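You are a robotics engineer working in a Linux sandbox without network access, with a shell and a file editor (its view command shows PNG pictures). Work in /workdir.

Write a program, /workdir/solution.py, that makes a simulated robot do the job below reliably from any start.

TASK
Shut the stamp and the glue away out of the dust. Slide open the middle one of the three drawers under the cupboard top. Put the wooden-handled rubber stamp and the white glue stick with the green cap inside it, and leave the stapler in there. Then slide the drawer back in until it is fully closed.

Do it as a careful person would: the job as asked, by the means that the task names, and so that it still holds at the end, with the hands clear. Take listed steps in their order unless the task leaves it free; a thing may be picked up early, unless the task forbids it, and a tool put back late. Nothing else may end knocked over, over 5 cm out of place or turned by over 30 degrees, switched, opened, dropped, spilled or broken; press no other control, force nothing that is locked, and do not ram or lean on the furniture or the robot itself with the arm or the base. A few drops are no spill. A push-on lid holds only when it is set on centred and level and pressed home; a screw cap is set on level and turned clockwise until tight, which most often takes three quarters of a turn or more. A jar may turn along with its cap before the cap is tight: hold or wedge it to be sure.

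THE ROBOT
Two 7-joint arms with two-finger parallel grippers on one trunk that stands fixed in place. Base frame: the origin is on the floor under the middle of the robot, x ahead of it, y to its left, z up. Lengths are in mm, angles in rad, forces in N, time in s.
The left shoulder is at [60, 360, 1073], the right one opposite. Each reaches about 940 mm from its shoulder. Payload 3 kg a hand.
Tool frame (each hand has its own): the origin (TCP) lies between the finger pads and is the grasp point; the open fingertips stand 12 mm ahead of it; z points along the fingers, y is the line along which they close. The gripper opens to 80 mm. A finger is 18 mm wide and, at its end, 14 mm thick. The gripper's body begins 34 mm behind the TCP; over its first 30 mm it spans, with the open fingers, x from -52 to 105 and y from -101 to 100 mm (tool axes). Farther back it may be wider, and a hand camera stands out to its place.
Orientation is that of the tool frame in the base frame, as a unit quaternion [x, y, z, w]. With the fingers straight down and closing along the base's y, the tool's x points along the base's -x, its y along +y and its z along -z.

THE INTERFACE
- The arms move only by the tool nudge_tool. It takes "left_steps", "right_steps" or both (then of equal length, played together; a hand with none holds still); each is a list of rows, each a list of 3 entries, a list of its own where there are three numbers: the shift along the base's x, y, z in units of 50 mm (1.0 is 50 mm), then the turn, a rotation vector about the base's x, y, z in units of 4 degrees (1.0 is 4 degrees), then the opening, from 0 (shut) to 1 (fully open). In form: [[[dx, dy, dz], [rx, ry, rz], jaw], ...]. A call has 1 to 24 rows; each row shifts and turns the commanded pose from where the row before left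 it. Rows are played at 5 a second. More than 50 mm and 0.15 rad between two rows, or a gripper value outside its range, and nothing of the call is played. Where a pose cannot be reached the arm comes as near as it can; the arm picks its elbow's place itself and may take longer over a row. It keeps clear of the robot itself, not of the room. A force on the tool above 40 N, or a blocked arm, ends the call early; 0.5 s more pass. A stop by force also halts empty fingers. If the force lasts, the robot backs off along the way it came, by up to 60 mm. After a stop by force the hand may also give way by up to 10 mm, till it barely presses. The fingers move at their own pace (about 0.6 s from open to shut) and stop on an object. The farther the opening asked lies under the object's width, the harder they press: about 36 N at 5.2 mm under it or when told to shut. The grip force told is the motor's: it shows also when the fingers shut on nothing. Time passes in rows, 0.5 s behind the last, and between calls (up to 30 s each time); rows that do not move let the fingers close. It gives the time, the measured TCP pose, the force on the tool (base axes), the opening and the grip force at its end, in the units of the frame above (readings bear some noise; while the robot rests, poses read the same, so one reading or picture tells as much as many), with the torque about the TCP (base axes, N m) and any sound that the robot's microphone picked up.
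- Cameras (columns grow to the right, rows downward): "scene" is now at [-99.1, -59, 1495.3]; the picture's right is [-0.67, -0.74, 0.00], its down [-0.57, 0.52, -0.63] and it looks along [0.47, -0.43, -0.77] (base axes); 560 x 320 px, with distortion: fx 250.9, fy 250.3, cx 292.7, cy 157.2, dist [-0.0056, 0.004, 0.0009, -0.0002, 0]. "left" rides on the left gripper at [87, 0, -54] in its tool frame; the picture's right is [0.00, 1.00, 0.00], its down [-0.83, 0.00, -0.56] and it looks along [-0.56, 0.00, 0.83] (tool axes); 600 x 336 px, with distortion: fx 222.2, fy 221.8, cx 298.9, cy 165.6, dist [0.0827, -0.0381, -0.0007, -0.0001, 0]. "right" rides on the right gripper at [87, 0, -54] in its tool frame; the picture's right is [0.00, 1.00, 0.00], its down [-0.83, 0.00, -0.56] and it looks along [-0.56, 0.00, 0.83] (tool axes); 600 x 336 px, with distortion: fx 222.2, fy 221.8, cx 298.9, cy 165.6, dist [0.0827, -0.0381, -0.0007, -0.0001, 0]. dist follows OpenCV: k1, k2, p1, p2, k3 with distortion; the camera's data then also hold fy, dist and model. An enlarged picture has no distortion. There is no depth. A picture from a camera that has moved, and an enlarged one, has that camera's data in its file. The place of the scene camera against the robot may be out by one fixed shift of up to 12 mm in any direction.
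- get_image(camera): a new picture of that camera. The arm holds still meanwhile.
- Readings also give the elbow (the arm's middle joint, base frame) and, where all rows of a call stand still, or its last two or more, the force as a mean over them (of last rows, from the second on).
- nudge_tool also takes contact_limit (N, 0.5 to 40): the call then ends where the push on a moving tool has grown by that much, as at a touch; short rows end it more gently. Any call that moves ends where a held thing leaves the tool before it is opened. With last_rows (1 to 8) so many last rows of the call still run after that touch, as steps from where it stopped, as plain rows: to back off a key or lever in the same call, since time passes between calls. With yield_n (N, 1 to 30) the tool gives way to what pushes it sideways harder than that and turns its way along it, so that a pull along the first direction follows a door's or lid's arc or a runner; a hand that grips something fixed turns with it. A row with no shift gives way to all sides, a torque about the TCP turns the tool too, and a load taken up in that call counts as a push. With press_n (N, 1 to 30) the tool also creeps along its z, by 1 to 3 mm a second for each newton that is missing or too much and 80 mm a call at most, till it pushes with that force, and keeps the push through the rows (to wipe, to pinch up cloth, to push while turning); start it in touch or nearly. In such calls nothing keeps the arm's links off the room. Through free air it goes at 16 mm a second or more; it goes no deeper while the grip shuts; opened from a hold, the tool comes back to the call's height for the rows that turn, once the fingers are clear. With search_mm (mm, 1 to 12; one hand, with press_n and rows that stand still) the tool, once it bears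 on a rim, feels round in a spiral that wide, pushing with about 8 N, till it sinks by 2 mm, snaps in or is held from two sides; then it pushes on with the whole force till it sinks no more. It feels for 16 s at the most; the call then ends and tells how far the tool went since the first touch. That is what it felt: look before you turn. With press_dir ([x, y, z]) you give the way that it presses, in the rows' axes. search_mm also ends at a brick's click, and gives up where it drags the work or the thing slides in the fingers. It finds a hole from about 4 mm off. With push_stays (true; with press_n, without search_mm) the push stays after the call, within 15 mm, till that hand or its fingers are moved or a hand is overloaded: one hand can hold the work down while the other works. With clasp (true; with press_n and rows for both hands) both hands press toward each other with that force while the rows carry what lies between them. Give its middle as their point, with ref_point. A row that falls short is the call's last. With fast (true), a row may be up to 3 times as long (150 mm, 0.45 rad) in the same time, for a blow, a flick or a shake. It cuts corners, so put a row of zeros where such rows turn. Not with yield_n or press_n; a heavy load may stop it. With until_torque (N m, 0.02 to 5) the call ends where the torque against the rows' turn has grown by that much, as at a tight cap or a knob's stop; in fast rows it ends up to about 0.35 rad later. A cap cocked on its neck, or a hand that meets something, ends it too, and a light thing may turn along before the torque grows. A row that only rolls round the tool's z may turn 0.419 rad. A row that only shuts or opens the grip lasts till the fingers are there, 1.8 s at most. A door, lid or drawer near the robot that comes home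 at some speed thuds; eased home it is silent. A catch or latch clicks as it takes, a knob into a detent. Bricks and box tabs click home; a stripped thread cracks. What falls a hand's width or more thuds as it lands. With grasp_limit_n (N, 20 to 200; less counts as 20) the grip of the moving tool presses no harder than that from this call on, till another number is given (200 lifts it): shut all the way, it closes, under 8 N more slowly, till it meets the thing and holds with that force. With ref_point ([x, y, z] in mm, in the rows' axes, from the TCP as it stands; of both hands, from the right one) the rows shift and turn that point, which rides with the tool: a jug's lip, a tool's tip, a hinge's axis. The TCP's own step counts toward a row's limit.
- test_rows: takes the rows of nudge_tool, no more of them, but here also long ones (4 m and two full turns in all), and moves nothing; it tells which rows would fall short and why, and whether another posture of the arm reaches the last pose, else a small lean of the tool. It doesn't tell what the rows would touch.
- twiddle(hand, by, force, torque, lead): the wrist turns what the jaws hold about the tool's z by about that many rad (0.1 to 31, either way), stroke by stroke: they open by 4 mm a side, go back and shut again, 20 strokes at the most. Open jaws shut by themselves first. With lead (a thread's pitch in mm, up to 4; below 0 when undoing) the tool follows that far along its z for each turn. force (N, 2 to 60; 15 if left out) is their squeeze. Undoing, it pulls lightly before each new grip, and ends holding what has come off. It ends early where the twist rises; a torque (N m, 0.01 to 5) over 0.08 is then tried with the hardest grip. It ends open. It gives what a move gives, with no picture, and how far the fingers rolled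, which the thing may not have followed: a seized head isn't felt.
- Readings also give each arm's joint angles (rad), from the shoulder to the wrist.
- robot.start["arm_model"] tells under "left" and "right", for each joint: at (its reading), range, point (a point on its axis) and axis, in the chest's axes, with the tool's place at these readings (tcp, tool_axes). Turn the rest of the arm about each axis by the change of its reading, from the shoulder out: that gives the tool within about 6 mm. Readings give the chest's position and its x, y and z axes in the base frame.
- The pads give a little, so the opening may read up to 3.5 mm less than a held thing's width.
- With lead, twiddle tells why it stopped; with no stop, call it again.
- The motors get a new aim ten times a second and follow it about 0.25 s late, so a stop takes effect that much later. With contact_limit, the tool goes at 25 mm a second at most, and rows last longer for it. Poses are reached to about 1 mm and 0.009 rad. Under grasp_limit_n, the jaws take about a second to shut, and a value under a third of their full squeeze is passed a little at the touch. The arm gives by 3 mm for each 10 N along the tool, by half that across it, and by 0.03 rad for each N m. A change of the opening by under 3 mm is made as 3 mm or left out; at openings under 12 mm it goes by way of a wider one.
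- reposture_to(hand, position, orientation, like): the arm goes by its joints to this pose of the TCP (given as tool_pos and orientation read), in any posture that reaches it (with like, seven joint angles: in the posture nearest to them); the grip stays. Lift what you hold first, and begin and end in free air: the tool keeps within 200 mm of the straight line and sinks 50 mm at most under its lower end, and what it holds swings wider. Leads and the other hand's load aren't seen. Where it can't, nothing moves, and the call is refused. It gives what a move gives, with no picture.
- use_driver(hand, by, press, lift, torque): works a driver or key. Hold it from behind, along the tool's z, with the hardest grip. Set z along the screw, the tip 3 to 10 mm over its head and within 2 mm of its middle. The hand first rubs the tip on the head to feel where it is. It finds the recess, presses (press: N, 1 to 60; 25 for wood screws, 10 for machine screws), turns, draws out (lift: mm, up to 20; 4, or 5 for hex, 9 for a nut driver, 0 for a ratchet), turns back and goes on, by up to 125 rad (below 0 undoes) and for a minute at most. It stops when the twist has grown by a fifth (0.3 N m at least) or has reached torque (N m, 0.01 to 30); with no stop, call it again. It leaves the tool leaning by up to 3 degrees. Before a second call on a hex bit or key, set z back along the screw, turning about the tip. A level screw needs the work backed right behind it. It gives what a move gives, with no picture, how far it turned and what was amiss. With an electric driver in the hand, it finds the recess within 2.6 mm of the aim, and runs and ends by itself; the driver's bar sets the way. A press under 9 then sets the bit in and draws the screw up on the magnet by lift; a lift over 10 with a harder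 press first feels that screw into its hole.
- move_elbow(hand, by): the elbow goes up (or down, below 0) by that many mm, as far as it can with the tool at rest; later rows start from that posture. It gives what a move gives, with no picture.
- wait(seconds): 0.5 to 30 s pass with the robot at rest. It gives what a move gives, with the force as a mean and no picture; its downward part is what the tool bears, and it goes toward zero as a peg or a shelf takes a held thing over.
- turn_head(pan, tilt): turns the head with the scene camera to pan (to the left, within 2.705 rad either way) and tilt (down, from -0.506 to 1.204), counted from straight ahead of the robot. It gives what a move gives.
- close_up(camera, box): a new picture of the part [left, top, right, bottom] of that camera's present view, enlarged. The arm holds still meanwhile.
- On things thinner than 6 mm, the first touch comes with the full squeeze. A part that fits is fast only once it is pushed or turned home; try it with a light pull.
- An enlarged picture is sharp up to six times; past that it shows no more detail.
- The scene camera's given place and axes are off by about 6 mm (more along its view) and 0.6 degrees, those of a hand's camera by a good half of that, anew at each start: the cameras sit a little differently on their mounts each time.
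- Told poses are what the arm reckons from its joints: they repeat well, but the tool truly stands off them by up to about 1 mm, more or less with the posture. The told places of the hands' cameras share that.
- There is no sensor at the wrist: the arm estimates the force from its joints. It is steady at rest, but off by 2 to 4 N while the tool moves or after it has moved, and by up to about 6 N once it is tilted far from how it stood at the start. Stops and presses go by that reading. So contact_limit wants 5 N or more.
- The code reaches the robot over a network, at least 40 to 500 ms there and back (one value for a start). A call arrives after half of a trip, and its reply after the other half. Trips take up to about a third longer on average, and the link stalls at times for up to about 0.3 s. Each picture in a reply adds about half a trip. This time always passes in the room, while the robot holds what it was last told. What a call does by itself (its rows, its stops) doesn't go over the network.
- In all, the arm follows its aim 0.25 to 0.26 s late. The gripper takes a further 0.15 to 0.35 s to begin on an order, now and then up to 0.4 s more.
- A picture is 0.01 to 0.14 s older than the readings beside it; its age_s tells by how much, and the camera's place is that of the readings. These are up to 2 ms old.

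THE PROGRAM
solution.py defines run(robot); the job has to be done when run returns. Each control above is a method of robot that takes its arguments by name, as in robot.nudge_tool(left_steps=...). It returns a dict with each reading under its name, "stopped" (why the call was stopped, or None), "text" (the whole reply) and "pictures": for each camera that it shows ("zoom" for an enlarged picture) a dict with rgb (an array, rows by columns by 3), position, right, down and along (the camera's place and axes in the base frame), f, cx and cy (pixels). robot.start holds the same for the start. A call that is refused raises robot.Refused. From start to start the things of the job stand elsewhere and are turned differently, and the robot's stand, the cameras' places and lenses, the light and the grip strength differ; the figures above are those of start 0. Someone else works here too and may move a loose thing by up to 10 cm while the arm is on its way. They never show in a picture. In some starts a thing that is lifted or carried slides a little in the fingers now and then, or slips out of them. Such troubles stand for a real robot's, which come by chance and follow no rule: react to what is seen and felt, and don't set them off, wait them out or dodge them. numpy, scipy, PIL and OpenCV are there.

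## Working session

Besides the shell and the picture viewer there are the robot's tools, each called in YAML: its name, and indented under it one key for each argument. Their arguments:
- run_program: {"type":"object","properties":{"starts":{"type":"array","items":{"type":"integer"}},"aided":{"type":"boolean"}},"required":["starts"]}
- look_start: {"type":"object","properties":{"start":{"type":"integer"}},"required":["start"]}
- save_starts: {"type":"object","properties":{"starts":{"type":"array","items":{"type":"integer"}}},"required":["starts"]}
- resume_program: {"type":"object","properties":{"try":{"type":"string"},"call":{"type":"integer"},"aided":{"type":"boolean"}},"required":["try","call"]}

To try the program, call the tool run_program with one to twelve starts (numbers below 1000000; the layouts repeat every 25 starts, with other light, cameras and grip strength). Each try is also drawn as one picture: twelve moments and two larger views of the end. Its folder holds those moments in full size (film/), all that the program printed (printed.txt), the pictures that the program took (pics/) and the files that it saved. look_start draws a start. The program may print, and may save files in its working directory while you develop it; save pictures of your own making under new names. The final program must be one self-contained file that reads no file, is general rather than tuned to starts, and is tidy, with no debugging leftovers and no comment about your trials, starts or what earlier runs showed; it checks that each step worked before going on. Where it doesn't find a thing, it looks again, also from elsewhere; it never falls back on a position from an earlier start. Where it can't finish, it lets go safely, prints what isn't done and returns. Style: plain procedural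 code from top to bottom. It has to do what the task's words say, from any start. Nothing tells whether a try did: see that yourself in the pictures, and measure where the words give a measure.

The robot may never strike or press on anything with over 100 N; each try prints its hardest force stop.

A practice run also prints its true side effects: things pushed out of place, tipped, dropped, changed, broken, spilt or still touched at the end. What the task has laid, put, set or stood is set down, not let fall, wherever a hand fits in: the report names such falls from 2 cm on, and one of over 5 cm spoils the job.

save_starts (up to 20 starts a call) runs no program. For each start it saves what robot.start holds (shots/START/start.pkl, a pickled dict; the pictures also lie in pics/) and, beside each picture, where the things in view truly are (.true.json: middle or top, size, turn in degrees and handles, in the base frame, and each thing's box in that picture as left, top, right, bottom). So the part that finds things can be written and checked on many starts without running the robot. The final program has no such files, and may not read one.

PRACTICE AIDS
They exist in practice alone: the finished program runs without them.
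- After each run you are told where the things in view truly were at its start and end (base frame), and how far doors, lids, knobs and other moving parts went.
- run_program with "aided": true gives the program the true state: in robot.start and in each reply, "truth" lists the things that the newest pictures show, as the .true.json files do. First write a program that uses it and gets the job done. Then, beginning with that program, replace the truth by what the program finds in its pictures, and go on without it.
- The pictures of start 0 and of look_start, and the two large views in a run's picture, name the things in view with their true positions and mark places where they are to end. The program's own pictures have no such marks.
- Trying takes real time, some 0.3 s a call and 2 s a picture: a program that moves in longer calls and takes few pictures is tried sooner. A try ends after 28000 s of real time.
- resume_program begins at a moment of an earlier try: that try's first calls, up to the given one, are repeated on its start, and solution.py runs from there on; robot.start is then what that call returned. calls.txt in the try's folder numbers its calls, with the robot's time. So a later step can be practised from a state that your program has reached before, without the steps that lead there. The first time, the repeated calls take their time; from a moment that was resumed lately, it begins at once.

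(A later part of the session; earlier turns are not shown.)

```bash
cd /workdir && cat src/40_plan.py
```

```text
# ---------------------------------------------------------------- sliding the drawer

def way_to_handle(job):
    """Waypoints from the right hand's home to the handle, which it takes from the front left and a little above."""
    grip = np.r_[job["handle"] - [job["pulled"], 0], HANDLE_Z, 90, -65, -30]
    before = shifted(grip, back=30)
    aside = shifted(before, x=-5, y=120, z=70)
    above = np.r_[max(grip[0] - 40, 520), grip[1] + 140, 1000, 90, 0, -30]
    return [above, aside, before, grip]


def handle_reach(job):
    """How far the right hand can draw the drawer out before its wrist comes near the robot's platform."""
    way = way_to_handle(job)
    _, joints = foresee(job, "right", from_here(job, "right", *way), furniture(job), 30)
    gap, _ = foresee(job, "right", [[way[-1], shifted(way[-1], x=-280)]], furniture(job), 30, joints)
    return min(job["pulled"] + 20 * (np.minimum.accumulate(gap[0]) > 8).sum(), OPEN_BY)


def slide(job, hand, pulled):
    """Slide the held drawer gently till it is out so far. True if nothing stopped it."""
    start = job["pose"][hand]
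    stroke = job["pulled"] - pulled
    count = int(abs(stroke) / 7) + 4
    eased = (1 - np.cos(np.linspace(0, np.pi, count + 1)[1:])) / 2
    done = drive(job, hand, [shifted(start, x=stroke * part) for part in eased], 0)
    job["pulled"] -= job["pose"][hand][0] - start[0]
    return done


def slide_by_handle(job, pulled):
    """Take the handle with the right hand, slide the drawer till it is out so far, and let go."""
    go_home(job)
    way = way_to_handle(job)
    gap, _ = foresee(job, "right", from_here(job, "right", *way), furniture(job), 30)
    if gap.min() < 0:
        raise GiveUp("the right hand cannot reach the handle")
    go(job, "right", way[:-1], 30)
    drive(job, "right", way[-1:], 30, mm=6, contact_limit=12)
    if 6 < set_fingers(job, "right", 0) < 14:
        if pulled > 0:
            slide(job, "right", pulled)
        elif slide(job, "right", min(job["pulled"], 8)):
            drive(job, "right", [shifted(job["pose"]["right"], x=20)], 0, mm=0.5, contact_limit=10)
            job["pulled"] = max(job["handle"][0] - job["state"]["right_tool_pos"][0], 0)
    set_fingers(job, "right", 30)
    above, aside, _, _ = way_to_handle(job)
    go(job, "right", [shifted(job["pose"]["right"], back=30)], 30, mm=12)
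    go(job, "right", [aside, above, HOME["right"]], 30)


def slide_by_front(job, pulled):
    """Pinch the drawer's front from above with the left hand, slide it so far out, and let go."""
    go_home(job)
    if not (travel(job, "right", PARK["right"]) and travel(job, "left", HOME["left"])):
        raise GiveUp("the hands cannot change places")
    x = job["handle"][0] - job["pulled"] + np.mean(PANEL_X)
    grips = np.array([(x, job["handle"][1] + y, PANEL_Z + z, yaw, 0, -tilt * np.sign(yaw))
                      for z in (-5, 0) for y in (0, 50) for tilt in (0, 12) for yaw in (-90, 90)])
    ends = shifted(grips, x=job["pulled"] - pulled)
    ways = from_here(job, "left", shifted(grips, z=170), grips, ends, shifted(ends, z=170), HOME["left"])
    gap, _ = foresee(job, "left", ways, furniture(job) + job["clutter"] + thing_solids(job), 50)
    best = (np.minimum(gap.min(1), 10) - 0.3 * np.arange(len(grips))).argmax()
    if gap[best].min() < 2:
        raise GiveUp("the left hand cannot reach the drawer's front")
    go(job, "left", [ways[best, 1], shifted(grips[best], z=35)], 50)
    drive(job, "left", [grips[best]], 50, mm=6, contact_limit=10)
    if 13 < set_fingers(job, "left", 0) < 23:
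        slide(job, "left", pulled)
    set_fingers(job, "left", 50)
    go(job, "left", [shifted(job["pose"]["left"], z=170), HOME["left"]], 50)
    go(job, "left", [PARK["left"]], 80)


def open_drawer(job):
    """Draw the drawer out by its handle, and where the right hand runs out of room go on with the left."""
    go_home(job)
    job["handover"] = handle_reach(job)
    for _ in range(4):
        if job["pulled"] < job["handover"] - 10:
            slide_by_handle(job, job["handover"])
        elif job["pulled"] < OPEN_BY - 20:
            slide_by_front(job, OPEN_BY)
    if job["pulled"] < OPEN_BY - 60:
        raise GiveUp("the drawer did not slide open")
    look_in_drawer(job, [])


def shut_drawer(job):
    """Slide the drawer home. True if its handle is then seen in line with the other two."""
    for _ in range(5):
        if job["pulled"] > job["handover"] + 10:
            slide_by_front(job, job["handover"])
        else:
            slide_by_handle(job, 0)
            if job["pulled"] < 30 and measure_drawer(job) and job["pulled"] < 1.8:
                return True
    return False


# ---------------------------------------------------------------- planning a pick and a place

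LOOK_BACK = 95
LAST_LOOK = 40
WIDE = 76
LIFTS = np.array([25, 50, 74 + SLIDE])
LEAVE_Z = TOP_Z + 135
LYING_GRIP_Z = 18
WRIST_BALLS = [(0, 0, -137, 50), (0, 0, -207, 54)]
STANDING_TILTS = [0, 10, -10, 20, -20, 30, -30, 38, -38, 45, -45, -53, -60]

# Where a lying thing can be gripped, in its own frame: across, along, and the hand's yaw against it.
LYING_GRIPS = {"glue": [(0, along, 90) for along in (76, 54, 32, 10, 88)],
               "stamp": [(0, 58, 90), (-21, 9, 0), (21, 9, 0)]}


def grip_point(name, place):
    """The point of a thing that the fingers take as a rule."""
    return place[:3] + turned(np.array([[0, 0, GRIP_Z[name]]]), place[None])[0, 0]


def standing_grasps(name, place):
    """Grasps of a standing thing, as (pose, skew, cost). A leaning hand goes lower to get under the stamp's knob."""
    grasps = grid(place[:1], place[1:2], GRIP_HEIGHTS[name], np.arange(-90, 241, 15), [0], STANDING_TILTS, [0], [0])
    lower = np.minimum((grasps[:, 5] / 20) ** 2, 5) * (name == "stamp")
    grasps[:, 7] = 5 * (grasps[:, 2] - GRIP_HEIGHTS[name][0]) + 2 * lower
    grasps[:, 2] += place[2] - lower
    return grasps


def lying_grasps(name, place, square):
    """Grasps of a lying thing, as (pose, skew, cost). The shutting fingers turn the thing by the skew.

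    Square grasps, from which it can be stood up, close straight across its grip point and lean to its top.
    """
    grips, skews, rolls = LYING_GRIPS[name], np.arange(-45, 46, 15), [0, -8, 8]
    if square:
        grips, skews, rolls = grips[:1], [0], [0]
    which, half, skew, roll, tilt = grid(range(len(grips)), range(-3, 3), skews, rolls, np.arange(-48, 41, 8)).T
    across, along, yaw = np.array(grips, float)[which.astype(int)].T
    points = place[:3] + turned(np.c_[across, 0 * along, along], place[None])[0]
    knob = (which == 0) & (name == "stamp")
    cost = np.abs(skew) * np.where(knob, 0.15, 0.5) + 3 * np.abs(roll) + 2 * np.minimum(which, 1) + 0.1 * np.abs(tilt)
    height = place[2] - WIDTH[name] / 2 + LYING_GRIP_Z + 0.5 * np.abs(roll)
    grasps = np.c_[points[:, :2], height, place[3] % 180 + yaw + 180 * half + skew, roll, tilt, skew * ~knob, cost]
    toward_top = tilt * np.sin(np.radians(place[3] - grasps[:, 3])) <= 0
    return grasps[(np.abs(grasps[:, 3] - 70) < 190) & (toward_top | (not square))]


def hand_gaps(poses, opening, solids):
    """The least gap between the right hand alone and the solids; below zero at a pose too far off for the arm."""
    balls, axes = np.vstack([BALLS[BALL_LINK == 7, 1:], WRIST_BALLS, finger_balls(opening)]), tool_axes(poses)
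    gap = gaps(poses[:, None, :3] + balls[:, :3] @ axes.swapaxes(1, 2), balls[:, 3], solids)
    x, y, z = np.einsum("nij,ni->jn", axes, poses[:, :3] - SHOULDER)
    return np.where(np.hypot(np.hypot(x, y) - 88, z - 207) < 718, gap, -NEAR)


def approach(job, poses, opening, solids):
    """Foresee the right hand closing in on each of the poses: the least gaps, and the postures at the end."""
    near = shifted(poses, back=LAST_LOOK)
    ways = from_here(job, "right", shifted(poses, back=LOOK_BACK, z=40), shifted(poses, back=LOOK_BACK), near)
    outer, joints = foresee(job, "right", ways, solids, WIDE)
    inner, joints = foresee(job, "right", np.stack([near, poses], 1), solids, opening, joints)
    return np.minimum(outer.min(1), inner.min(1)), joints


def reachable(job, name, grasps, opening):
    """The best of the grasps that the right hand can get to, as (pose, skew, cost, posture)."""
    solids, good, least = all_solids(job, name), np.zeros((0, 15)), MIN_GAP
    if job["place"][name][4]:
        own = [post(x, y, (z - r, z + r), r) for x, y, z, r in thing_balls(name, job["place"][name])]
        grasps, least = grasps[hand_gaps(grasps[:, :6], opening, own) > 3.5], 0.5
    if len(grasps):
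        grasps = grasps[hand_gaps(grasps[:, :6], opening, solids) > least]
    for failed in job["failed"]:
        grasps[:, 7] += 150 * (np.linalg.norm(grasps[:, :6] - failed, axis=1) < 20)
    grasps = grasps[np.argsort(grasps[:, 7])]
    for first in range(0, len(grasps), 900):
        part = grasps[first:first + 900]
        gap, joints = approach(job, part[:, :6], opening, solids)
        good = np.vstack([good, np.c_[part[:, :7], part[:, 7] - 0.5 * np.minimum(gap, 25), joints][gap > least]])
        if len(good) > 30:
            break
    return good


def drawer_spots(job):
    """Where in the open drawer a thing might be stood, as (x, y, z, the hand's yaw, cost)."""
    return grid(job["handle"][0] - job["pulled"] + np.array([110, 145, 165, 177, 190, 210, 245]),
                job["handle"][1] + np.array([-58, 58]), [FLOOR_Z], [-105, -90, -75, 0, 75, 90, 105, 180, 255], [0])


def free_points(job, name):
    """Points on the cupboard, and a cost for each: low where there is room and the right arm reaches with ease."""
    points = grid(job["handle"][0] + np.arange(58, 310, 20), job["handle"][1] + np.arange(-180, 220, 20), [TOP_Z])
    room = gaps(points[:, None] + [0, 0, 12], 0, surroundings(job) + job["clutter"] + thing_solids(job, name))
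    cost = (0.5 * np.maximum(np.linalg.norm(points[:, :2] - SHOULDER[:2], axis=1), 770)
            + 0.1 * np.linalg.norm(points[:, :2] - job["place"][name][:2], axis=1) - room)
    cost += np.maximum(job["handle"][0] + 105 - points[:, 0], 0) + 3 * np.maximum(45 - room, 0)
    cost -= gaps(points[:, None] + [0, 0, 350], 0, surroundings(job))
    return points[room > 28], cost[room > 28]


def resting_spots(job, name):
    """Where on the cupboard a thing can be stood to be gripped anew, as (x, y, z, the hand's yaw, cost)."""
    points, cost = free_points(job, name)
    return np.vstack([np.c_[points, np.full(len(points), yaw), cost] for yaw in range(-90, 241, 30)])


def laying_spots(job, name):
    """Where a lying thing's grip point can be put, as (x, y, z, the thing's yaw, cost).

    The cheap spots are those at which the hand can then grip it square, and where it has not lain yet.
    """
    points, cost = free_points(job, name)
    solids = surroundings(job) + job["clutter"] + thing_solids(job, name)
    which, yaw = grid(range(len(points)), range(0, 360, 20)).T
    spots = np.c_[points[which.astype(int)], yaw, cost[which.astype(int)]]
    places = np.c_[spots[:, :2], spots[:, 2] + WIDTH[name] / 2, yaw, np.full(len(spots), 90)]
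    balls = places[:, None, :3] + turned(SHAPE[name][:, :3] - [0, 0, GRIP_Z[name]], places)
    roomy = gaps(balls, SHAPE[name][:, 3], solids) > 18
    spots = spots[roomy & (balls[..., 0].min(1) > job["handle"][0] + TOP_X[0] + 15)]
    poses = np.insert(spots[:, :4], [4, 4], [0, 12], axis=1) + [0, 0, LYING_GRIP_Z, 0, 0, 0]
    poses[:, 3] = (spots[:, 3] + 200) % 360 - 110
    good = (np.abs(poses[:, 3] - 25) < 100) & (hand_gaps(poses, WIDE, solids) > 15)
    if good.any():
        good[good] = approach(job, poses[good], WIDE, solids)[0] > 12
    spots[good, 4] -= 200
    for place in job["lain"]:
        spots[:, 4] += 250 * ((np.linalg.norm(spots[:, :2] - grip_point(name, place)[:2], axis=1) < 45)
                              & (np.cos(np.radians(spots[:, 3] - place[3])) > 0.85))
    ranked = spots[np.argsort(spots[:, 4])]
    return np.vstack([ranked[ranked[:, 3] == yaw][:30:2] for yaw in range(0, 360, 20)])


def goal_poses(name, place, grasps, spots, upright):
    """For pairs of a grasp and a spot, the hand's pose that stands the thing there, or lays it there."""
    if upright:
        along = (grasps[:, :3] - place[:3]) @ turned(np.array([[0, 0, 1]]), place[None])[0, 0]
        goals = np.c_[spots[:, :2], spots[:, 2] + along, spots[:, 3], grasps[:, 4:6]]
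        goals[:, 5] += place[4] * np.sin(np.radians(place[3] - grasps[:, 3]))
        return goals
    turn = spots[:, 3] - place[3]
    offsets = np.c_[grasps[:, :2] - grip_point(name, place)[:2], grasps[:, 2] - place[2] + WIDTH[name] / 2]
    points = spots[:, :3] + Rotation.from_euler("Z", turn[:, None], degrees=True).apply(offsets)
    return np.c_[points, (grasps[:, 3] - grasps[:, 6] + turn + 110) % 360 - 110, grasps[:, 4:6]]


def thinned(order, count):
    """At most so many of a ranked list: all of the first ones, and ever fewer of the later ones."""
    if len(order) <= count:
        return order
    steps = np.arange(count)
    return order[steps + ((len(order) - count) * (steps / count) ** 3).astype(int)]


def lifts_to(start, spots, solids):
    """How high a thing is lifted on its way to each of the spots: no higher than what stands between calls for."""
    line = np.linspace(start, spots[:, :3], 30, axis=1) * [1, 1, 0]
    gap = np.array([gaps(line + [0, 0, TOP_Z + height + 16], 40, solids) for height in LIFTS])
    return LIFTS[(gap >= np.minimum(gap[-1], 0)).argmax(0)]


def plan_carry(job, name, grasps, spots, least, upright=True):
    """The best way from one of the grasps to one of the spots that keeps the least gap all along, or None.

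    It goes up, across and down; if need be high up, and by way of a point in the open where the hand turns.
    """
    if not len(grasps) or not len(spots):
        return None
    place, solids, opening = job["place"][name], all_solids(job, name), WIDTH[name] + 18
    lifts = lifts_to(grip_point(name, place), spots, solids)
    costs = grasps[:, 7, None] + spots[:, 4] + 0.3 * lifts * (spots[:, 2] == TOP_Z)
    which, where = np.divmod(thinned(np.argsort(costs, axis=None), 20000), len(spots))
    grasps, spots, lifts = grasps[which], spots[where], lifts[where]
    goals = goal_poses(name, place, grasps, spots, upright)
    cost = costs[which, where] + 0.35 * np.abs(goals[:, 5]) + 0.02 * np.abs(goals[:, 3] - grasps[:, 3])
    balls = thing_balls(name, place)
    aligned = grasps[:, :6] - np.outer(grasps[:, 6], np.eye(6)[3])
    load = np.concatenate([(balls[:, :3] - aligned[:, None, :3]) @ tool_axes(aligned),
                           np.broadcast_to(balls[:, 3:], (len(grasps), len(balls), 1))], 2)
    landed = goals[:, None, :3] + load[..., :3] @ tool_axes(goals).swapaxes(1, 2)
    fit = np.minimum(hand_gaps(goals, opening, solids), gaps(landed + [0, 0, 18], balls[:, 3], solids))
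    order = np.argsort(cost - 1.5 * np.minimum(fit, 16))
    order = thinned(order[fit[order] > least], 1200)
    for first in range(0, len(order), 150):
        pick = order[first:first + 150]
        start, goal = grasps[pick, :6], goals[pick]
        for height, detour in ((lifts[pick], False), (LIFTS[-1], False), (LIFTS[-1], True)):
            up, before, after, over, away = np.array([start, start, goal, goal, goal])
            up[:, 2] = before[:, 2] = after[:, 2] = over[:, 2] = TOP_Z + height + goal[:, 2] - spots[pick, 2]
            before[:, :2] = after[:, :2] = job["handle"] + TURNING_POINT
            away[:, 2] = LEAVE_Z
            rising, joints = foresee(job, "right", np.stack([start, up], 1), solids, opening, grasps[pick, 8:])
            ways = np.stack([up] + [before, after] * detour + [over, shifted(goal, z=18), away], 1)
            gap, _ = foresee(job, "right", ways, solids, opening, joints, load[pick])
            gap = np.where(rising.min(1) > 0.5, np.minimum(gap.min(1), fit[pick]), -NEAR)
            if gap.max() > least:
                best = np.where(gap > least, cost[pick] - 1.5 * np.minimum(gap, 16), np.inf).argmin()
                return np.vstack([start[best], ways[best, :-2], goal[best]])
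    return None


def plan_move(job, name):
    """A way, with the fingers' opening for it, that takes a thing into the drawer or else a step toward that.

    A thing that stands too far off is first stood nearer. One that lies is first stood up, and
    where the hand has no room for that, first laid down where it has.
    """
    place, narrow = job["place"][name], WIDTH[name] + 22
    if place[4]:
        job["lain"].append(place)
        stages = [(lying_grasps(name, place, True), (WIDE, narrow), [(resting_spots(job, name), 2)]),
                  (lying_grasps(name, place, False), (narrow + 14, WIDE, narrow), [(laying_spots(job, name), 0.5, False)])]
    else:
        goals = [(drawer_spots(job), 7), (resting_spots(job, name), MIN_GAP), (drawer_spots(job), 3)]
        if job["rests"][name] > 1:
            goals.insert(1, goals.pop())
        stages = [(standing_grasps(name, place), (WIDE, narrow), goals)]
    for grasps, openings, goals in stages:
        for opening in openings:
            good = reachable(job, name, grasps, opening)
            for goal in goals:
                way = plan_carry(job, name, good, *goal)
                if way is not None:
                    return way, opening
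    return None


# ---------------------------------------------------------------- picking and placing

def holds(job):
    """Whether the right hand's shut fingers have something between them."""
    return 8 < job["state"]["right_opening"] < 40


def pick_up(job, name, grasp, opening):
    """Close in on a thing, looking twice on the way, and grip it. If that fails, withdraw and return False."""
    planned = job["place"][name]
    trusted = np.linalg.norm(planned[:3] - job["doubted"]) < 4
    outside = [shifted(grasp, back=LOOK_BACK, z=40), shifted(grasp, back=LOOK_BACK)]
    go(job, "right", outside, WIDE)
    for back, width in ((LAST_LOOK, WIDE), (0, opening)):
        if not (still_there(job, name) or trusted):
            break
        if width < WIDE:
            set_fingers(job, "right", width)
        aim = shifted(grasp, *(grip_point(name, job["place"][name]) - grip_point(name, planned)), back=back)
        if not drive(job, "right", [aim], width, mm=10, contact_limit=12):
            job["failed"].append(grasp)
            break
    else:
        if -7 < set_fingers(job, "right", 0) - WIDTH[name] < 4 or planned[4] and holds(job):
            return True
        job["failed"].append(grasp)
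        set_fingers(job, "right", width)
    job["doubted"] = planned[:3]
    go(job, "right", outside[::-1], width, mm=20)
    return False


def set_down(job, goal):
    """Lower the held thing till it bears on something. True if that is at the goal, allowing for a slide."""
    if not drive(job, "right", [shifted(goal, z=min(SLIDE + 12, job["pose"]["right"][2] - goal[2]))], 0, mm=16):
        return False
    for _ in range(4):
        height = job["pose"]["right"][2]
        drive(job, "right", [shifted(goal, z=-15)], 0, mm=2.5, contact_limit=6)
        now = job["pose"]["right"][2]
        if not holds(job) or now < goal[2] + 4 or now > height - 3:
            break
    return holds(job) and -13 < now - goal[2] < SLIDE + 4


def rise(job, height, opening):
    """Go straight up to a height. True if nothing stopped the hand."""
    here = job["pose"]["right"]
    return drive(job, "right", [np.r_[here[:2], max(here[2], height), here[3:]]], opening, mm=16)


def lift(job, name, height):
    """Lift the gripped thing. False if it is lost, or if the fingers narrow as its end slides to their tips."""
    gripped = job["state"]["right_opening"]
    if not (rise(job, height, 0) and holds(job)):
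        return False
    return job["state"]["right_opening"] > gripped - 0.6 or job["place"][name][4] > 0 or len(job["failed"]) > 2


def move_thing(job, name, way, opening):
    """Take a thing along a planned way. If it cannot be brought to the end, it goes back where it was."""
    grasp, up, *across, goal = way
    if not pick_up(job, name, grasp, opening):
        return
    start, job["carrying"] = job["pose"]["right"], True
    lifted = lift(job, name, up[2])
    placed = lifted and drive(job, "right", across, 0, mm=24) and holds(job) and set_down(job, goal)
    if not placed and holds(job):
        back = across[-2::-1] + [np.r_[start[:2], up[2], start[3:]]]
        returned = not lifted or rise(job, up[2], 0) and drive(job, "right", back, 0, mm=24)
        if not (returned and set_down(job, start)) and holds(job):
            raise GiveUp(f"the {name} could not be set down")
        job["failed"].append(grasp)
    opening = job["state"]["right_opening"] + 18 if holds(job) else 0
    set_fingers(job, "right", opening)
    job["carrying"] = False
    if not rise(job, LEAVE_Z, opening):
        raise GiveUp("the right hand could not withdraw")
    job["rests"][name] += goal[2] > TOP_Z and not job["place"][name][4]
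    del job["place"][name]
    if job["pose"]["right"][0] < job["handle"][0] + TOP_X[0]:
        look_in_drawer(job, [name])


def in_drawer(job, name):
    """Whether a thing was last seen in the drawer."""
    return name in job["place"] and job["place"][name][2] < WALL_Z


def fill_drawer(job):
    """Look, plan and move, over and over, till both things are in the drawer or nothing more can be done."""
    for _ in range(14):
        waiting = [name for name in THINGS if not in_drawer(job, name)]
        if not waiting:
            return
        survey(job, waiting)
        missing = [name for name in waiting if name not in job["place"]]
        if missing:
            look_in_drawer(job, missing)
        go_home(job)
        for name in sorted(set(waiting) - set(missing), key=lambda name: tuple(job["place"][name][[4, 0]])):
            plan = plan_move(job, name)
            if plan is not None:
                move_thing(job, name, *plan)
                break
        else:
            return


def let_go(job):
    """After a failure: set down what is carried, open the fingers that hold something, and draw them back."""
    if job["carrying"] and holds(job):
        here = job["pose"]["right"]
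        drive(job, "right", [np.r_[here[:2], FLOOR_Z + 40, here[3:]]], 0, mm=4, contact_limit=7)
    for hand in ("right", "left"):
        opening = job["state"][hand + "_opening"]
        if opening < 60:
            set_fingers(job, hand, opening + 18)
            drive(job, hand, [shifted(job["pose"][hand], back=35)], opening + 18, mm=8, contact_limit=12)


def run(robot):
    """Do the job, and print what of it is not done."""
    job = {"robot": robot, "state": robot.start, "pose": {}, "pulled": 0, "stapler": None, "clutter": [],
           "place": {}, "carrying": False, "doubted": np.zeros(3), "failed": [], "lain": [], "rests": dict.fromkeys(THINGS, 0)}
    for hand in ("left", "right"):
        job["pose"][hand] = measured_pose(job, hand, np.zeros(6))
    shut = False
    try:
        go(job, "left", [PARK["left"]], 80)
        go(job, "right", [HOME["right"]], 80)
        settle_at_home(job)
        find_drawers(job)
        job["clutter"] = [box(*top_spans(job), (TOP_Z, TOP_Z + 100))]
        open_drawer(job)
        fill_drawer(job)
        shut = shut_drawer(job)
        go_home(job)
    except (GiveUp, robot.Refused) as trouble:
        print("Stopped:", trouble)
        try:
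            let_go(job)
        except robot.Refused as refusal:
            print("The hands could not be freed:", refusal)
    for name in THINGS:
        if not in_drawer(job, name):
            print(f"Not done: the {name} was not seen in the drawer.")
    if not shut:
        print("Not done: the drawer was not seen fully closed.")
```

```bash
cd /workdir && cat src/30_see.py src/35_look.py
```

```text
# ---------------------------------------------------------------- pictures

FINGER_OUTLINE = np.array([(160, 220), (228, 220), (228, 285), (165, 336), (0, 336), (0, 315), (70, 295)])
PAD_OUTLINE = np.array([(9, 48, -5), (9, 47.3, 8.6), (9, 38, 8.8), (3, 36, 6.7), (-3, 36.7, 3), (-9, 40, 5),
                        (-9, 39.4, -5), (-9, 47.2, -5)])
OAK = np.array([1.33, 1, 0.61])


def ramp(values, low, high):
    """-1 at low and beyond, +1 at high and beyond."""
    return np.clip((2 * values - low - high) / (high - low), -1, 1).astype(np.float32)


def without_cast(rgb, free):
    """The picture with its colour cast taken out, going by the cupboard's oak."""
    soft = cv2.GaussianBlur(rgb, (0, 0), 2) + 1
    ratios = soft / soft[..., 1:2]
    oak = free & (np.abs(ratios - OAK) < [0.24, 1, 0.17]).all(2)
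    return np.float32(rgb * OAK / np.median(ratios[oak], 0)) if oak.any() else rgb


def material_layers(rgb, free):
    """For each material, from -1 to 1, how well each pixel suits it.

    The stamp's beech differs from the cupboard's oak only by a few degrees of hue.
    """
    red, green, blue = cv2.split(cv2.GaussianBlur(rgb, (0, 0), 0.8) + 1)
    warmth = (red - blue) / red
    wood = np.minimum(ramp(warmth, 0.22, 0.38), ramp(red / green, 1.1, 1.2))
    soft = cv2.split((cv2.GaussianBlur(rgb, (0, 0), 1.2) / 255) ** 1.5)
    hue = np.degrees(np.arctan2(soft[0] - soft[1], soft[1] - soft[2]))
    oak = free & (wood > 0) & (hue > 36) & (hue < 56)
    oak_hue, oak_red = (np.median(hue[oak]), np.median(red[oak])) if oak.any() else (45, 128)
    redder = hue - cv2.medianBlur(np.uint8(np.where(oak, hue, oak_hue) * 4 + 0.5), 121) / 4
    return {"beech": np.min([wood, ramp(redder, 0.8, 3.6), ramp(redder, 14, 10)], 0),
            "green": ramp((green - np.maximum(red, blue)) / green, 0.05, 0.3),
            "metal": ramp(warmth, 0.55, 0.1),
            "plain": -wood,
            "dull": np.min([-wood, ramp(blue / oak_red, 0.95, 0.75), ramp(blue / green, 1.5, 1.25)], 0)}


def edge_layers(rgb):
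    """The cosine and sine of twice the edges' direction, weighted by how clear the edges are."""
    down, across = np.gradient(np.log(cv2.GaussianBlur(rgb, (0, 0), 0.7) + 12), axis=(0, 1))
    products = (across ** 2 + down ** 2, across ** 2 - down ** 2, 2 * across * down)
    strength, upright, slant = (cv2.GaussianBlur(product.mean(2), (0, 0), 0.8) for product in products)
    strength += 0.5 * cv2.GaussianBlur(strength, (0, 0), 4) + 1e-4
    return {"upright": upright / strength, "slant": slant / strength}


def make_view(picture):
    """A hand camera's picture as undistorted layers, which are zero where the fingers hide the room."""
    lens = np.array([[picture["f"], 0, picture["cx"]], [0, picture["fy"], picture["cy"]], [0, 0, 1]])
    rgb = np.asarray(picture["rgb"], np.float32)
    free = np.ones(rgb.shape[:2], np.float32)
    cv2.fillPoly(free, [FINGER_OUTLINE, FINGER_OUTLINE * [-1, 1] + [rgb.shape[1], 0]], 0)
    rgb, free = (cv2.undistort(image, lens, np.array(picture["dist"], float)) for image in (rgb, free))
    free = cv2.erode(free, np.ones((3, 3)), borderValue=0) > 0.99
    rgb = without_cast(rgb, free)
    view = {name: layer * free for name, layer in {**material_layers(rgb, free), **edge_layers(rgb)}.items()}
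    axes = np.float32([picture["right"], picture["down"], picture["along"]])
    view.update(free=np.float32(free), light=cv2.GaussianBlur(rgb[..., 1], (0, 0), 0.8) + 2,
                eye=np.float32(picture["position"]), axes=axes, matrix=np.float32(lens @ axes))
    return view


def sample(view, layer, points):
    """The values of one of the view's layers where the points show in it; zero outside the picture."""
    u, v, depth = np.moveaxis((np.float32(points) - view["eye"]) @ view["matrix"].T, -1, 0)
    u, v = (np.where(depth > 10, np.clip(w / np.maximum(depth, 10), -9, 9999), np.float32(-9)) for w in (u, v))
    return cv2.remap(view[layer], u, v, cv2.INTER_LINEAR)


def grid(*spans):
    """All combinations of the values, one a row."""
    return np.stack(np.meshgrid(*spans, indexing="ij"), -1).reshape(-1, len(spans)).astype(float)


def rate_all(rate, tries):
    """The ratings of many tries, worked out part by part."""
    return np.concatenate([rate(part) for part in np.array_split(tries, len(tries) // 8000 + 1)])


def best_of(rate, tries, steps):
    """The best of the tries, refined on two finer grids round it."""
    best = tries[rate_all(rate, tries).argmax()]
    for scale in (1, 0.5):
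        tries = best + scale * grid(*[step * np.arange(-2, 3) if step else [0] for step in steps])
        best = tries[rate(tries).argmax()]
    return best


def unit(vectors):
    """The vectors scaled to a length of one."""
    return vectors / (np.linalg.norm(vectors, axis=-1, keepdims=True) + 1e-9)


def camera_error(views):
    """How far the camera sits from its told place, in the tool frame, going by the black finger pads."""
    def rate(errors):
        total = 0
        for view in views:
            axes = tool_axes(view["pose"])
            for side in (-1, 1):
                corners = view["pose"][:3] + PAD_OUTLINE * [1, side, 1] @ axes.T
                edges = np.roll(corners, -1, 0) - corners
                outward = np.tile(0.6 * side * unit(np.cross(corners - view["eye"], edges)), (4, 1))
                points = np.concatenate([corners + edges * part for part in (0.2, 0.4, 0.6, 0.8)])
                points = points - (errors @ axes.T)[:, None]
                step = sample(view, "light", points + outward) / sample(view, "light", points - outward)
                total = total + np.tanh(2 * np.log(step)).mean(1)
        return total
    return best_of(rate, grid(*[np.arange(-10.5, 10.6, 0.75)] * 3), [0.4] * 3)


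# ---------------------------------------------------------------- finding the handles

def handle_match(view, spots):
    """For each spot (x, y), how much more a handle there looks like metal than what lies beside it."""
    bar = grid([0], np.linspace(-38, 38, 9), [0])
    posts = grid([10, 16, 22], [-HANDLE_HALF, HANDLE_HALF], [0])
    middles = np.c_[spots, np.full(len(spots), HANDLE_Z)][:, None]
    match = 0
    for line, aside in ((bar, [11, 0, 0]), (posts, [0, 13, 0])):
        sides = (middles + line - aside, middles + line + aside)
        beside = np.max([sample(view, "metal", points) for points in sides], 0)
        seen = np.min([sample(view, "free", points) for points in sides], 0)
        match = match + ((sample(view, "metal", middles + line) - beside) * seen).mean(1) / 2
    return match


def fit_handle(view, guess):
    """The place of the handle near a guess, or None if there is none."""
    spots = guess + grid(*[np.arange(-16, 16.1, 0.5)] * 2)
    match = handle_match(view, spots)
    return spots[match > 0.85 * match.max()].mean(0) if match.max() > 0.55 else None


def spot_drawers(view):
    """Roughly where the middle one of three handles in a row is, or None."""
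    spots = grid(np.arange(400, 850, 3), np.arange(-560, 120, 4))
    matches = np.array([rate_all(lambda part: handle_match(view, part), spots + [0, side * DRAWER_PITCH])
                        for side in (-1, 0, 1)])
    best = (matches.sum(0) + matches.min(0)).argmax()
    return spots[best] if matches[:, best].min() > 0.3 else None


# ---------------------------------------------------------------- finding the stamp and the glue

def circle(count):
    """The cosines and sines of so many evenly spaced angles."""
    turns = np.arange(count) * 2 * np.pi / count
    return np.c_[np.cos(turns), np.sin(turns)]


# What a thing looks like, in its own frame. BODY: points within it, by the layer that they show in.
# RIM: points on its sharp edges, with the edge's direction. LIMB: points on the outline of its round
# parts, as (height, radius, share sideways, share lengthways).
BODY = {"glue": [("green", grid([-6, 6], [-6, 6], [66, 78, 90])), ("plain", grid([-6, 6], [-6, 6], [8, 24, 40]))],
        "stamp": [("beech", np.r_[grid([-24, -8, 8, 24], [-9, 9], [12]), grid([0], [0], [30, 42]),
                                  grid([-7, 7], [-7, 7], [55, 68])])]}
RIM = {"glue": np.c_[circle(16) * 11.8, np.full(16, 95), circle(16)[:, ::-1] * [-1, 1], np.zeros(16)],
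       "stamp": np.r_[grid(np.linspace(-27, 27, 10), [-14.7, 14.7], [16], [1], [0], [0]),
                      grid([-30.5, 30.5], np.linspace(-12, 12, 6), [16], [0], [1], [0])]}
LIMB = {"glue": grid(np.linspace(5, 92, 12), [12.3], [-1, 1], [0]),
        "stamp": np.r_[np.c_[np.full(32, 62), np.full(32, 15.4), circle(32)], grid([24, 31], [7.2], [-1, 1], [0])]}
GOOD_MATCH = {"glue": 0.55, "stamp": 0.42}


def turned(vectors, places):
    """Vectors of a thing's own frame along the base's axes, for each of the places."""
    axes = Rotation.from_euler("ZX", places[:, 3:], degrees=True).as_matrix()
    return np.float32(vectors @ axes.swapaxes(1, 2))


def colour_match(views, name, places):
    """For each place and view, how well the thing's colours show there. A view in which it may be hidden counts little."""
    parts = [(layer, places[:, None, :3] + turned(points, places)) for layer, points in BODY[name]]
    matches = [np.min([sample(view, layer, points).mean(1) for layer, points in parts], 0) for view in views]
    return np.maximum(np.array(matches).T, -0.3)


def outline_match(views, name, places):
    """For each place and view, how well the picture's edges run along the thing's outline."""
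    feet, limb = np.float32(places[:, None, :3]), np.float32(LIMB[name])
    rim, along = feet + turned(RIM[name][:, :3], places), turned(RIM[name][:, 3:], places)
    axis = turned(np.array([[0, 0, 1]]), places)
    centres = feet + axis * limb[:, :1]
    matches = []
    for view in views:
        sight = unit(centres - view["eye"])
        sideways = unit(np.cross(sight, axis))
        outward = sideways * limb[:, 2:3] + np.cross(sight, sideways) * limb[:, 3:]
        points = np.concatenate([rim, centres + outward * limb[:, 1:2]], 1)
        normals = np.concatenate([np.cross(rim - view["eye"], along), outward], 1)
        u, v = np.moveaxis(unit(normals @ view["axes"][:2].T), -1, 0)
        agreement = sample(view, "upright", points) * (u * u - v * v) + sample(view, "slant", points) * 2 * u * v
        matches.append(agreement.mean(1))
    return np.array(matches).T


def thing_match(views, name, places):
    """For each place and view, how well the thing shows there: about 0 for nothing, 1 at best."""
    return 0.4 * colour_match(views, name, places) + outline_match(views, name, places)


def fit_thing(views, name, guess, reach):
    """The place within reach of a guess at which the views show the thing best, and its match in each view."""
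    turns = np.arange(-16, 17, 4) if guess[4] else np.arange(0, 180, 12) if name == "stamp" else [0]
    tries = guess + grid(*[np.arange(-reach, reach + 0.1, 2)] * 2, [0], turns, [0])
    place = best_of(lambda places: thing_match(views, name, places).sum(1), tries,
                    [0.8, 0.8, 0, 2 * (len(turns) > 1), 0])
    return place, thing_match(views, name, place[None])[0]


def search(views, name, x, y, *heights):
    """Fit the thing where its colours show best on level surfaces, standing and lying each way; return the best fit."""
    fits = []
    for z in heights:
        standing = grid(np.arange(*x, 6), np.arange(*y, 6), [z], [0, 45, 90, 135] if name == "stamp" else [0], [0])
        lying = [(grid(np.arange(*x, 9), np.arange(*y, 9), [z + WIDTH[name] / 2], [yaw, yaw + 20], [90]), 1)
                 for yaw in range(0, 360, 40)]
        for places, count in [(standing, 4)] + lying:
            rates = rate_all(lambda part: colour_match(views, name, part).sum(1), places)
            for _ in range(count):
                guess = places[rates.argmax()]
                fits.append(fit_thing(views, name, guess, 12))
                rates[np.linalg.norm(places[:, :2] - guess[:2], axis=1) < 18] = -np.inf
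    return max(fits, key=lambda fit: fit[1].sum())


# ---------------------------------------------------------------- finding what else stands about

CELL = 5


def cells_over(x, y):
    """The middles of the cells that tile a rectangle, in rows and columns."""
    return np.stack(np.meshgrid(np.arange(*x, CELL), np.arange(*y, CELL), indexing="ij"), -1) + CELL / 2


def unexplained(views, layer, cells, z, solids):
    """The cells away from the known solids that show in a layer at height z in every view that sees them."""
    points = np.concatenate([cells, np.full(cells.shape[:2] + (1,), z)], 2)
    rates = np.array([sample(view, layer, points) for view in views])
    return (rates.min(0) > -0.2) & (rates.max(0) > 0.2) & (gaps(points[:, :, None], 0, solids) > 7)


def boxes_round(cells, filled, z, least_area):
    """A solid over the heights z round each patch of filled cells, the largest first."""
    patches, count = ndimage.label(ndimage.binary_opening(filled, np.ones((4, 4))))
    solids = []
    for patch in sorted((cells[patches == i + 1] for i in range(count)), key=len, reverse=True):
        if len(patch) * CELL ** 2 > least_area:
            middle, size, yaw = cv2.minAreaRect(np.float32(patch))
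            if size[0] < size[1]:
                size, yaw = size[::-1], yaw - 90
            solids.append(np.r_[middle, np.mean(z), np.array(size) / 2 + CELL, (z[1] - z[0]) / 2, yaw, 0])
    return solids


# ---------------------------------------------------------------- looking about

# Poses of the right hand for its camera; x and y count from the middle drawer's handle.
HANDLE_POSES = [(-40, 0, 900, 0, 0, -15), (-30, 25, 930, 0, 0, -18)]
DRAWER_POSES = [(190, 0, 920, 0, 0, -20), (150, 35, 950, -15, 0, -10)]
SURVEY_POSES = [(20, -60, 1040, 0, 0, 22), (170, 40, 1010, 0, 0, 20), (120, 150, 1040, -70, 0, -2),
                (50, 190, 1010, -25, 0, 24)]
FURTHER_POSES = [(-20, 40, 1100, 0, 0, 20), (40, -40, 990, 0, 0, 8), (120, -30, 1000, 25, 0, 20),
                 (120, 220, 1000, 0, 0, 15)]


def take_view(job):
    """A view from the right hand, as it stands now with open fingers."""
    view = make_view(job["robot"].get_image(camera="right")["pictures"]["right"])
    view["pose"] = measured_pose(job, "right", job["pose"]["right"])
    view["eye"] += tool_axes(view["pose"]) @ job["camera_error"]
    return view


def look_from(job, poses, x=0.0):
    """Views from those of the poses that the right hand can get to."""
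    poses = shifted(poses, job["handle"][0] + x, job["handle"][1])
    views = [take_view(job) for pose in poses if travel(job, "right", pose)]
    if not views:
        raise GiveUp("the right hand cannot get to a place to look from")
    return views


def measure_drawer(job):
    """Find the cupboard by its outer handles, and measure how far the middle one stands out. True if seen."""
    for pose in HANDLE_POSES:
        view = look_from(job, [pose])[0]
        right, middle, left = (fit_handle(view, job["handle"] + offset)
                               for offset in ([0, -DRAWER_PITCH], [-job["pulled"], 0], [0, DRAWER_PITCH]))
        if right is not None and middle is not None and left is not None:
            job["handle"] = np.array([(right[0] + left[0]) / 2, middle[1]])
            job["pulled"] = max(job["handle"][0] - middle[0], 0)
            return True
    return False


def find_drawers(job):
    """Find the row of three drawers, and on the way the place of the hand's camera."""
    for x, y in ((0, 0), (0, 130), (-60, -90), (70, 60)):
        go(job, "right", [shifted(HOME["right"], x, y)], 80)
        job["camera_error"] = np.zeros(3)
        far = take_view(job)
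        job["handle"] = spot_drawers(far)
        if job["handle"] is not None:
            job["camera_error"] = camera_error([far] + look_from(job, HANDLE_POSES[:1]))
            if measure_drawer(job):
                return
    raise GiveUp("the three drawers were not found")


def top_spans(job):
    """The ranges of x and y over which things can stand on the cupboard."""
    return job["handle"][0] + np.add(TOP_X, [8, -14]), job["handle"][1] + np.array([-1, 1]) * (TOP_HALF - 10)


def survey(job, names):
    """Find the named things on the cupboard, looking from further places if need be, and the clutter there."""
    job["views"] = []
    for name in names:
        job["place"].pop(name, None)
    for poses, heights in ((SURVEY_POSES, [TOP_Z]), (FURTHER_POSES, [TOP_Z, SCALE_Z])):
        go_home(job)
        job["views"] += look_from(job, poses)
        for name in names:
            place, matches = search(job["views"], name, *top_spans(job), *heights)
            if (matches > GOOD_MATCH[name]).sum() >= 2 or (matches > 0.7 * GOOD_MATCH[name]).sum() >= 3:
                job["place"][name] = place
        if all(name in job["place"] for name in names):
            break
    cells, known = cells_over(*top_spans(job)), surroundings(job) + thing_solids(job)
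    low = unexplained(job["views"], "plain", cells, TOP_Z + 8, known)
    tall = ndimage.binary_closing(low & unexplained(job["views"], "dull", cells, TOP_Z + 35, known), iterations=2)
    job["clutter"] = (boxes_round(cells, low, (TOP_Z, TOP_Z + 22), 1500)
                      + boxes_round(cells, ndimage.binary_dilation(tall) & low, (TOP_Z, TOP_Z + 74), 5000))


def look_in_drawer(job, names):
    """Find the named things in the open drawer, if they are there, and the stapler."""
    go_home(job)
    views = look_from(job, DRAWER_POSES, -job["pulled"])
    x = job["handle"][0] + np.array([INSIDE_X + 5 - job["pulled"], TOP_X[0] + 10])
    y = job["handle"][1] + np.array([-1, 1]) * (INSIDE_HALF - 5)
    for name in names:
        job["place"].pop(name, None)
        place, matches = search(views, name, x, y, FLOOR_Z)
        if matches.mean() > GOOD_MATCH[name]:
            job["place"][name] = place
    cells = cells_over(x, y)
    dark = boxes_round(cells, unexplained(views, "plain", cells, FLOOR_Z + 46, thing_solids(job)), (FLOOR_Z, 708), 2500)
    if dark and dark[0][4] < 32:
        job["stapler"] = np.r_[dark[0][:3] + [job["pulled"], 0, 0], 75, 19, dark[0][5:]]
    elif job["stapler"] is None:
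        raise GiveUp("the open drawer with the stapler in it cannot be seen")


def still_there(job, name):
    """Look again on the way to a thing. True if it, and the other thing on top, are where they were."""
    view = take_view(job)
    for other, place in job["place"].items():
        if place[2] >= TOP_Z:
            near, match = fit_thing([view], other, place, 4)
            spans = [np.clip(middle + np.array([-120, 120]), *span) for middle, span in zip(place, top_spans(job))]
            found, best = search([view], other, *spans, TOP_Z)
            gone = other == name and match[0] < GOOD_MATCH[name] / 2
            elsewhere = best[0] > max(match[0] + 0.1, GOOD_MATCH[other])
            if gone or elsewhere and np.linalg.norm(found[:2] - place[:2]) > (7 if other == name else 25):
                return False
    job["views"].append(view)
    job["place"][name], _ = fit_thing(job["views"], name, job["place"][name], 2)
    return True
```

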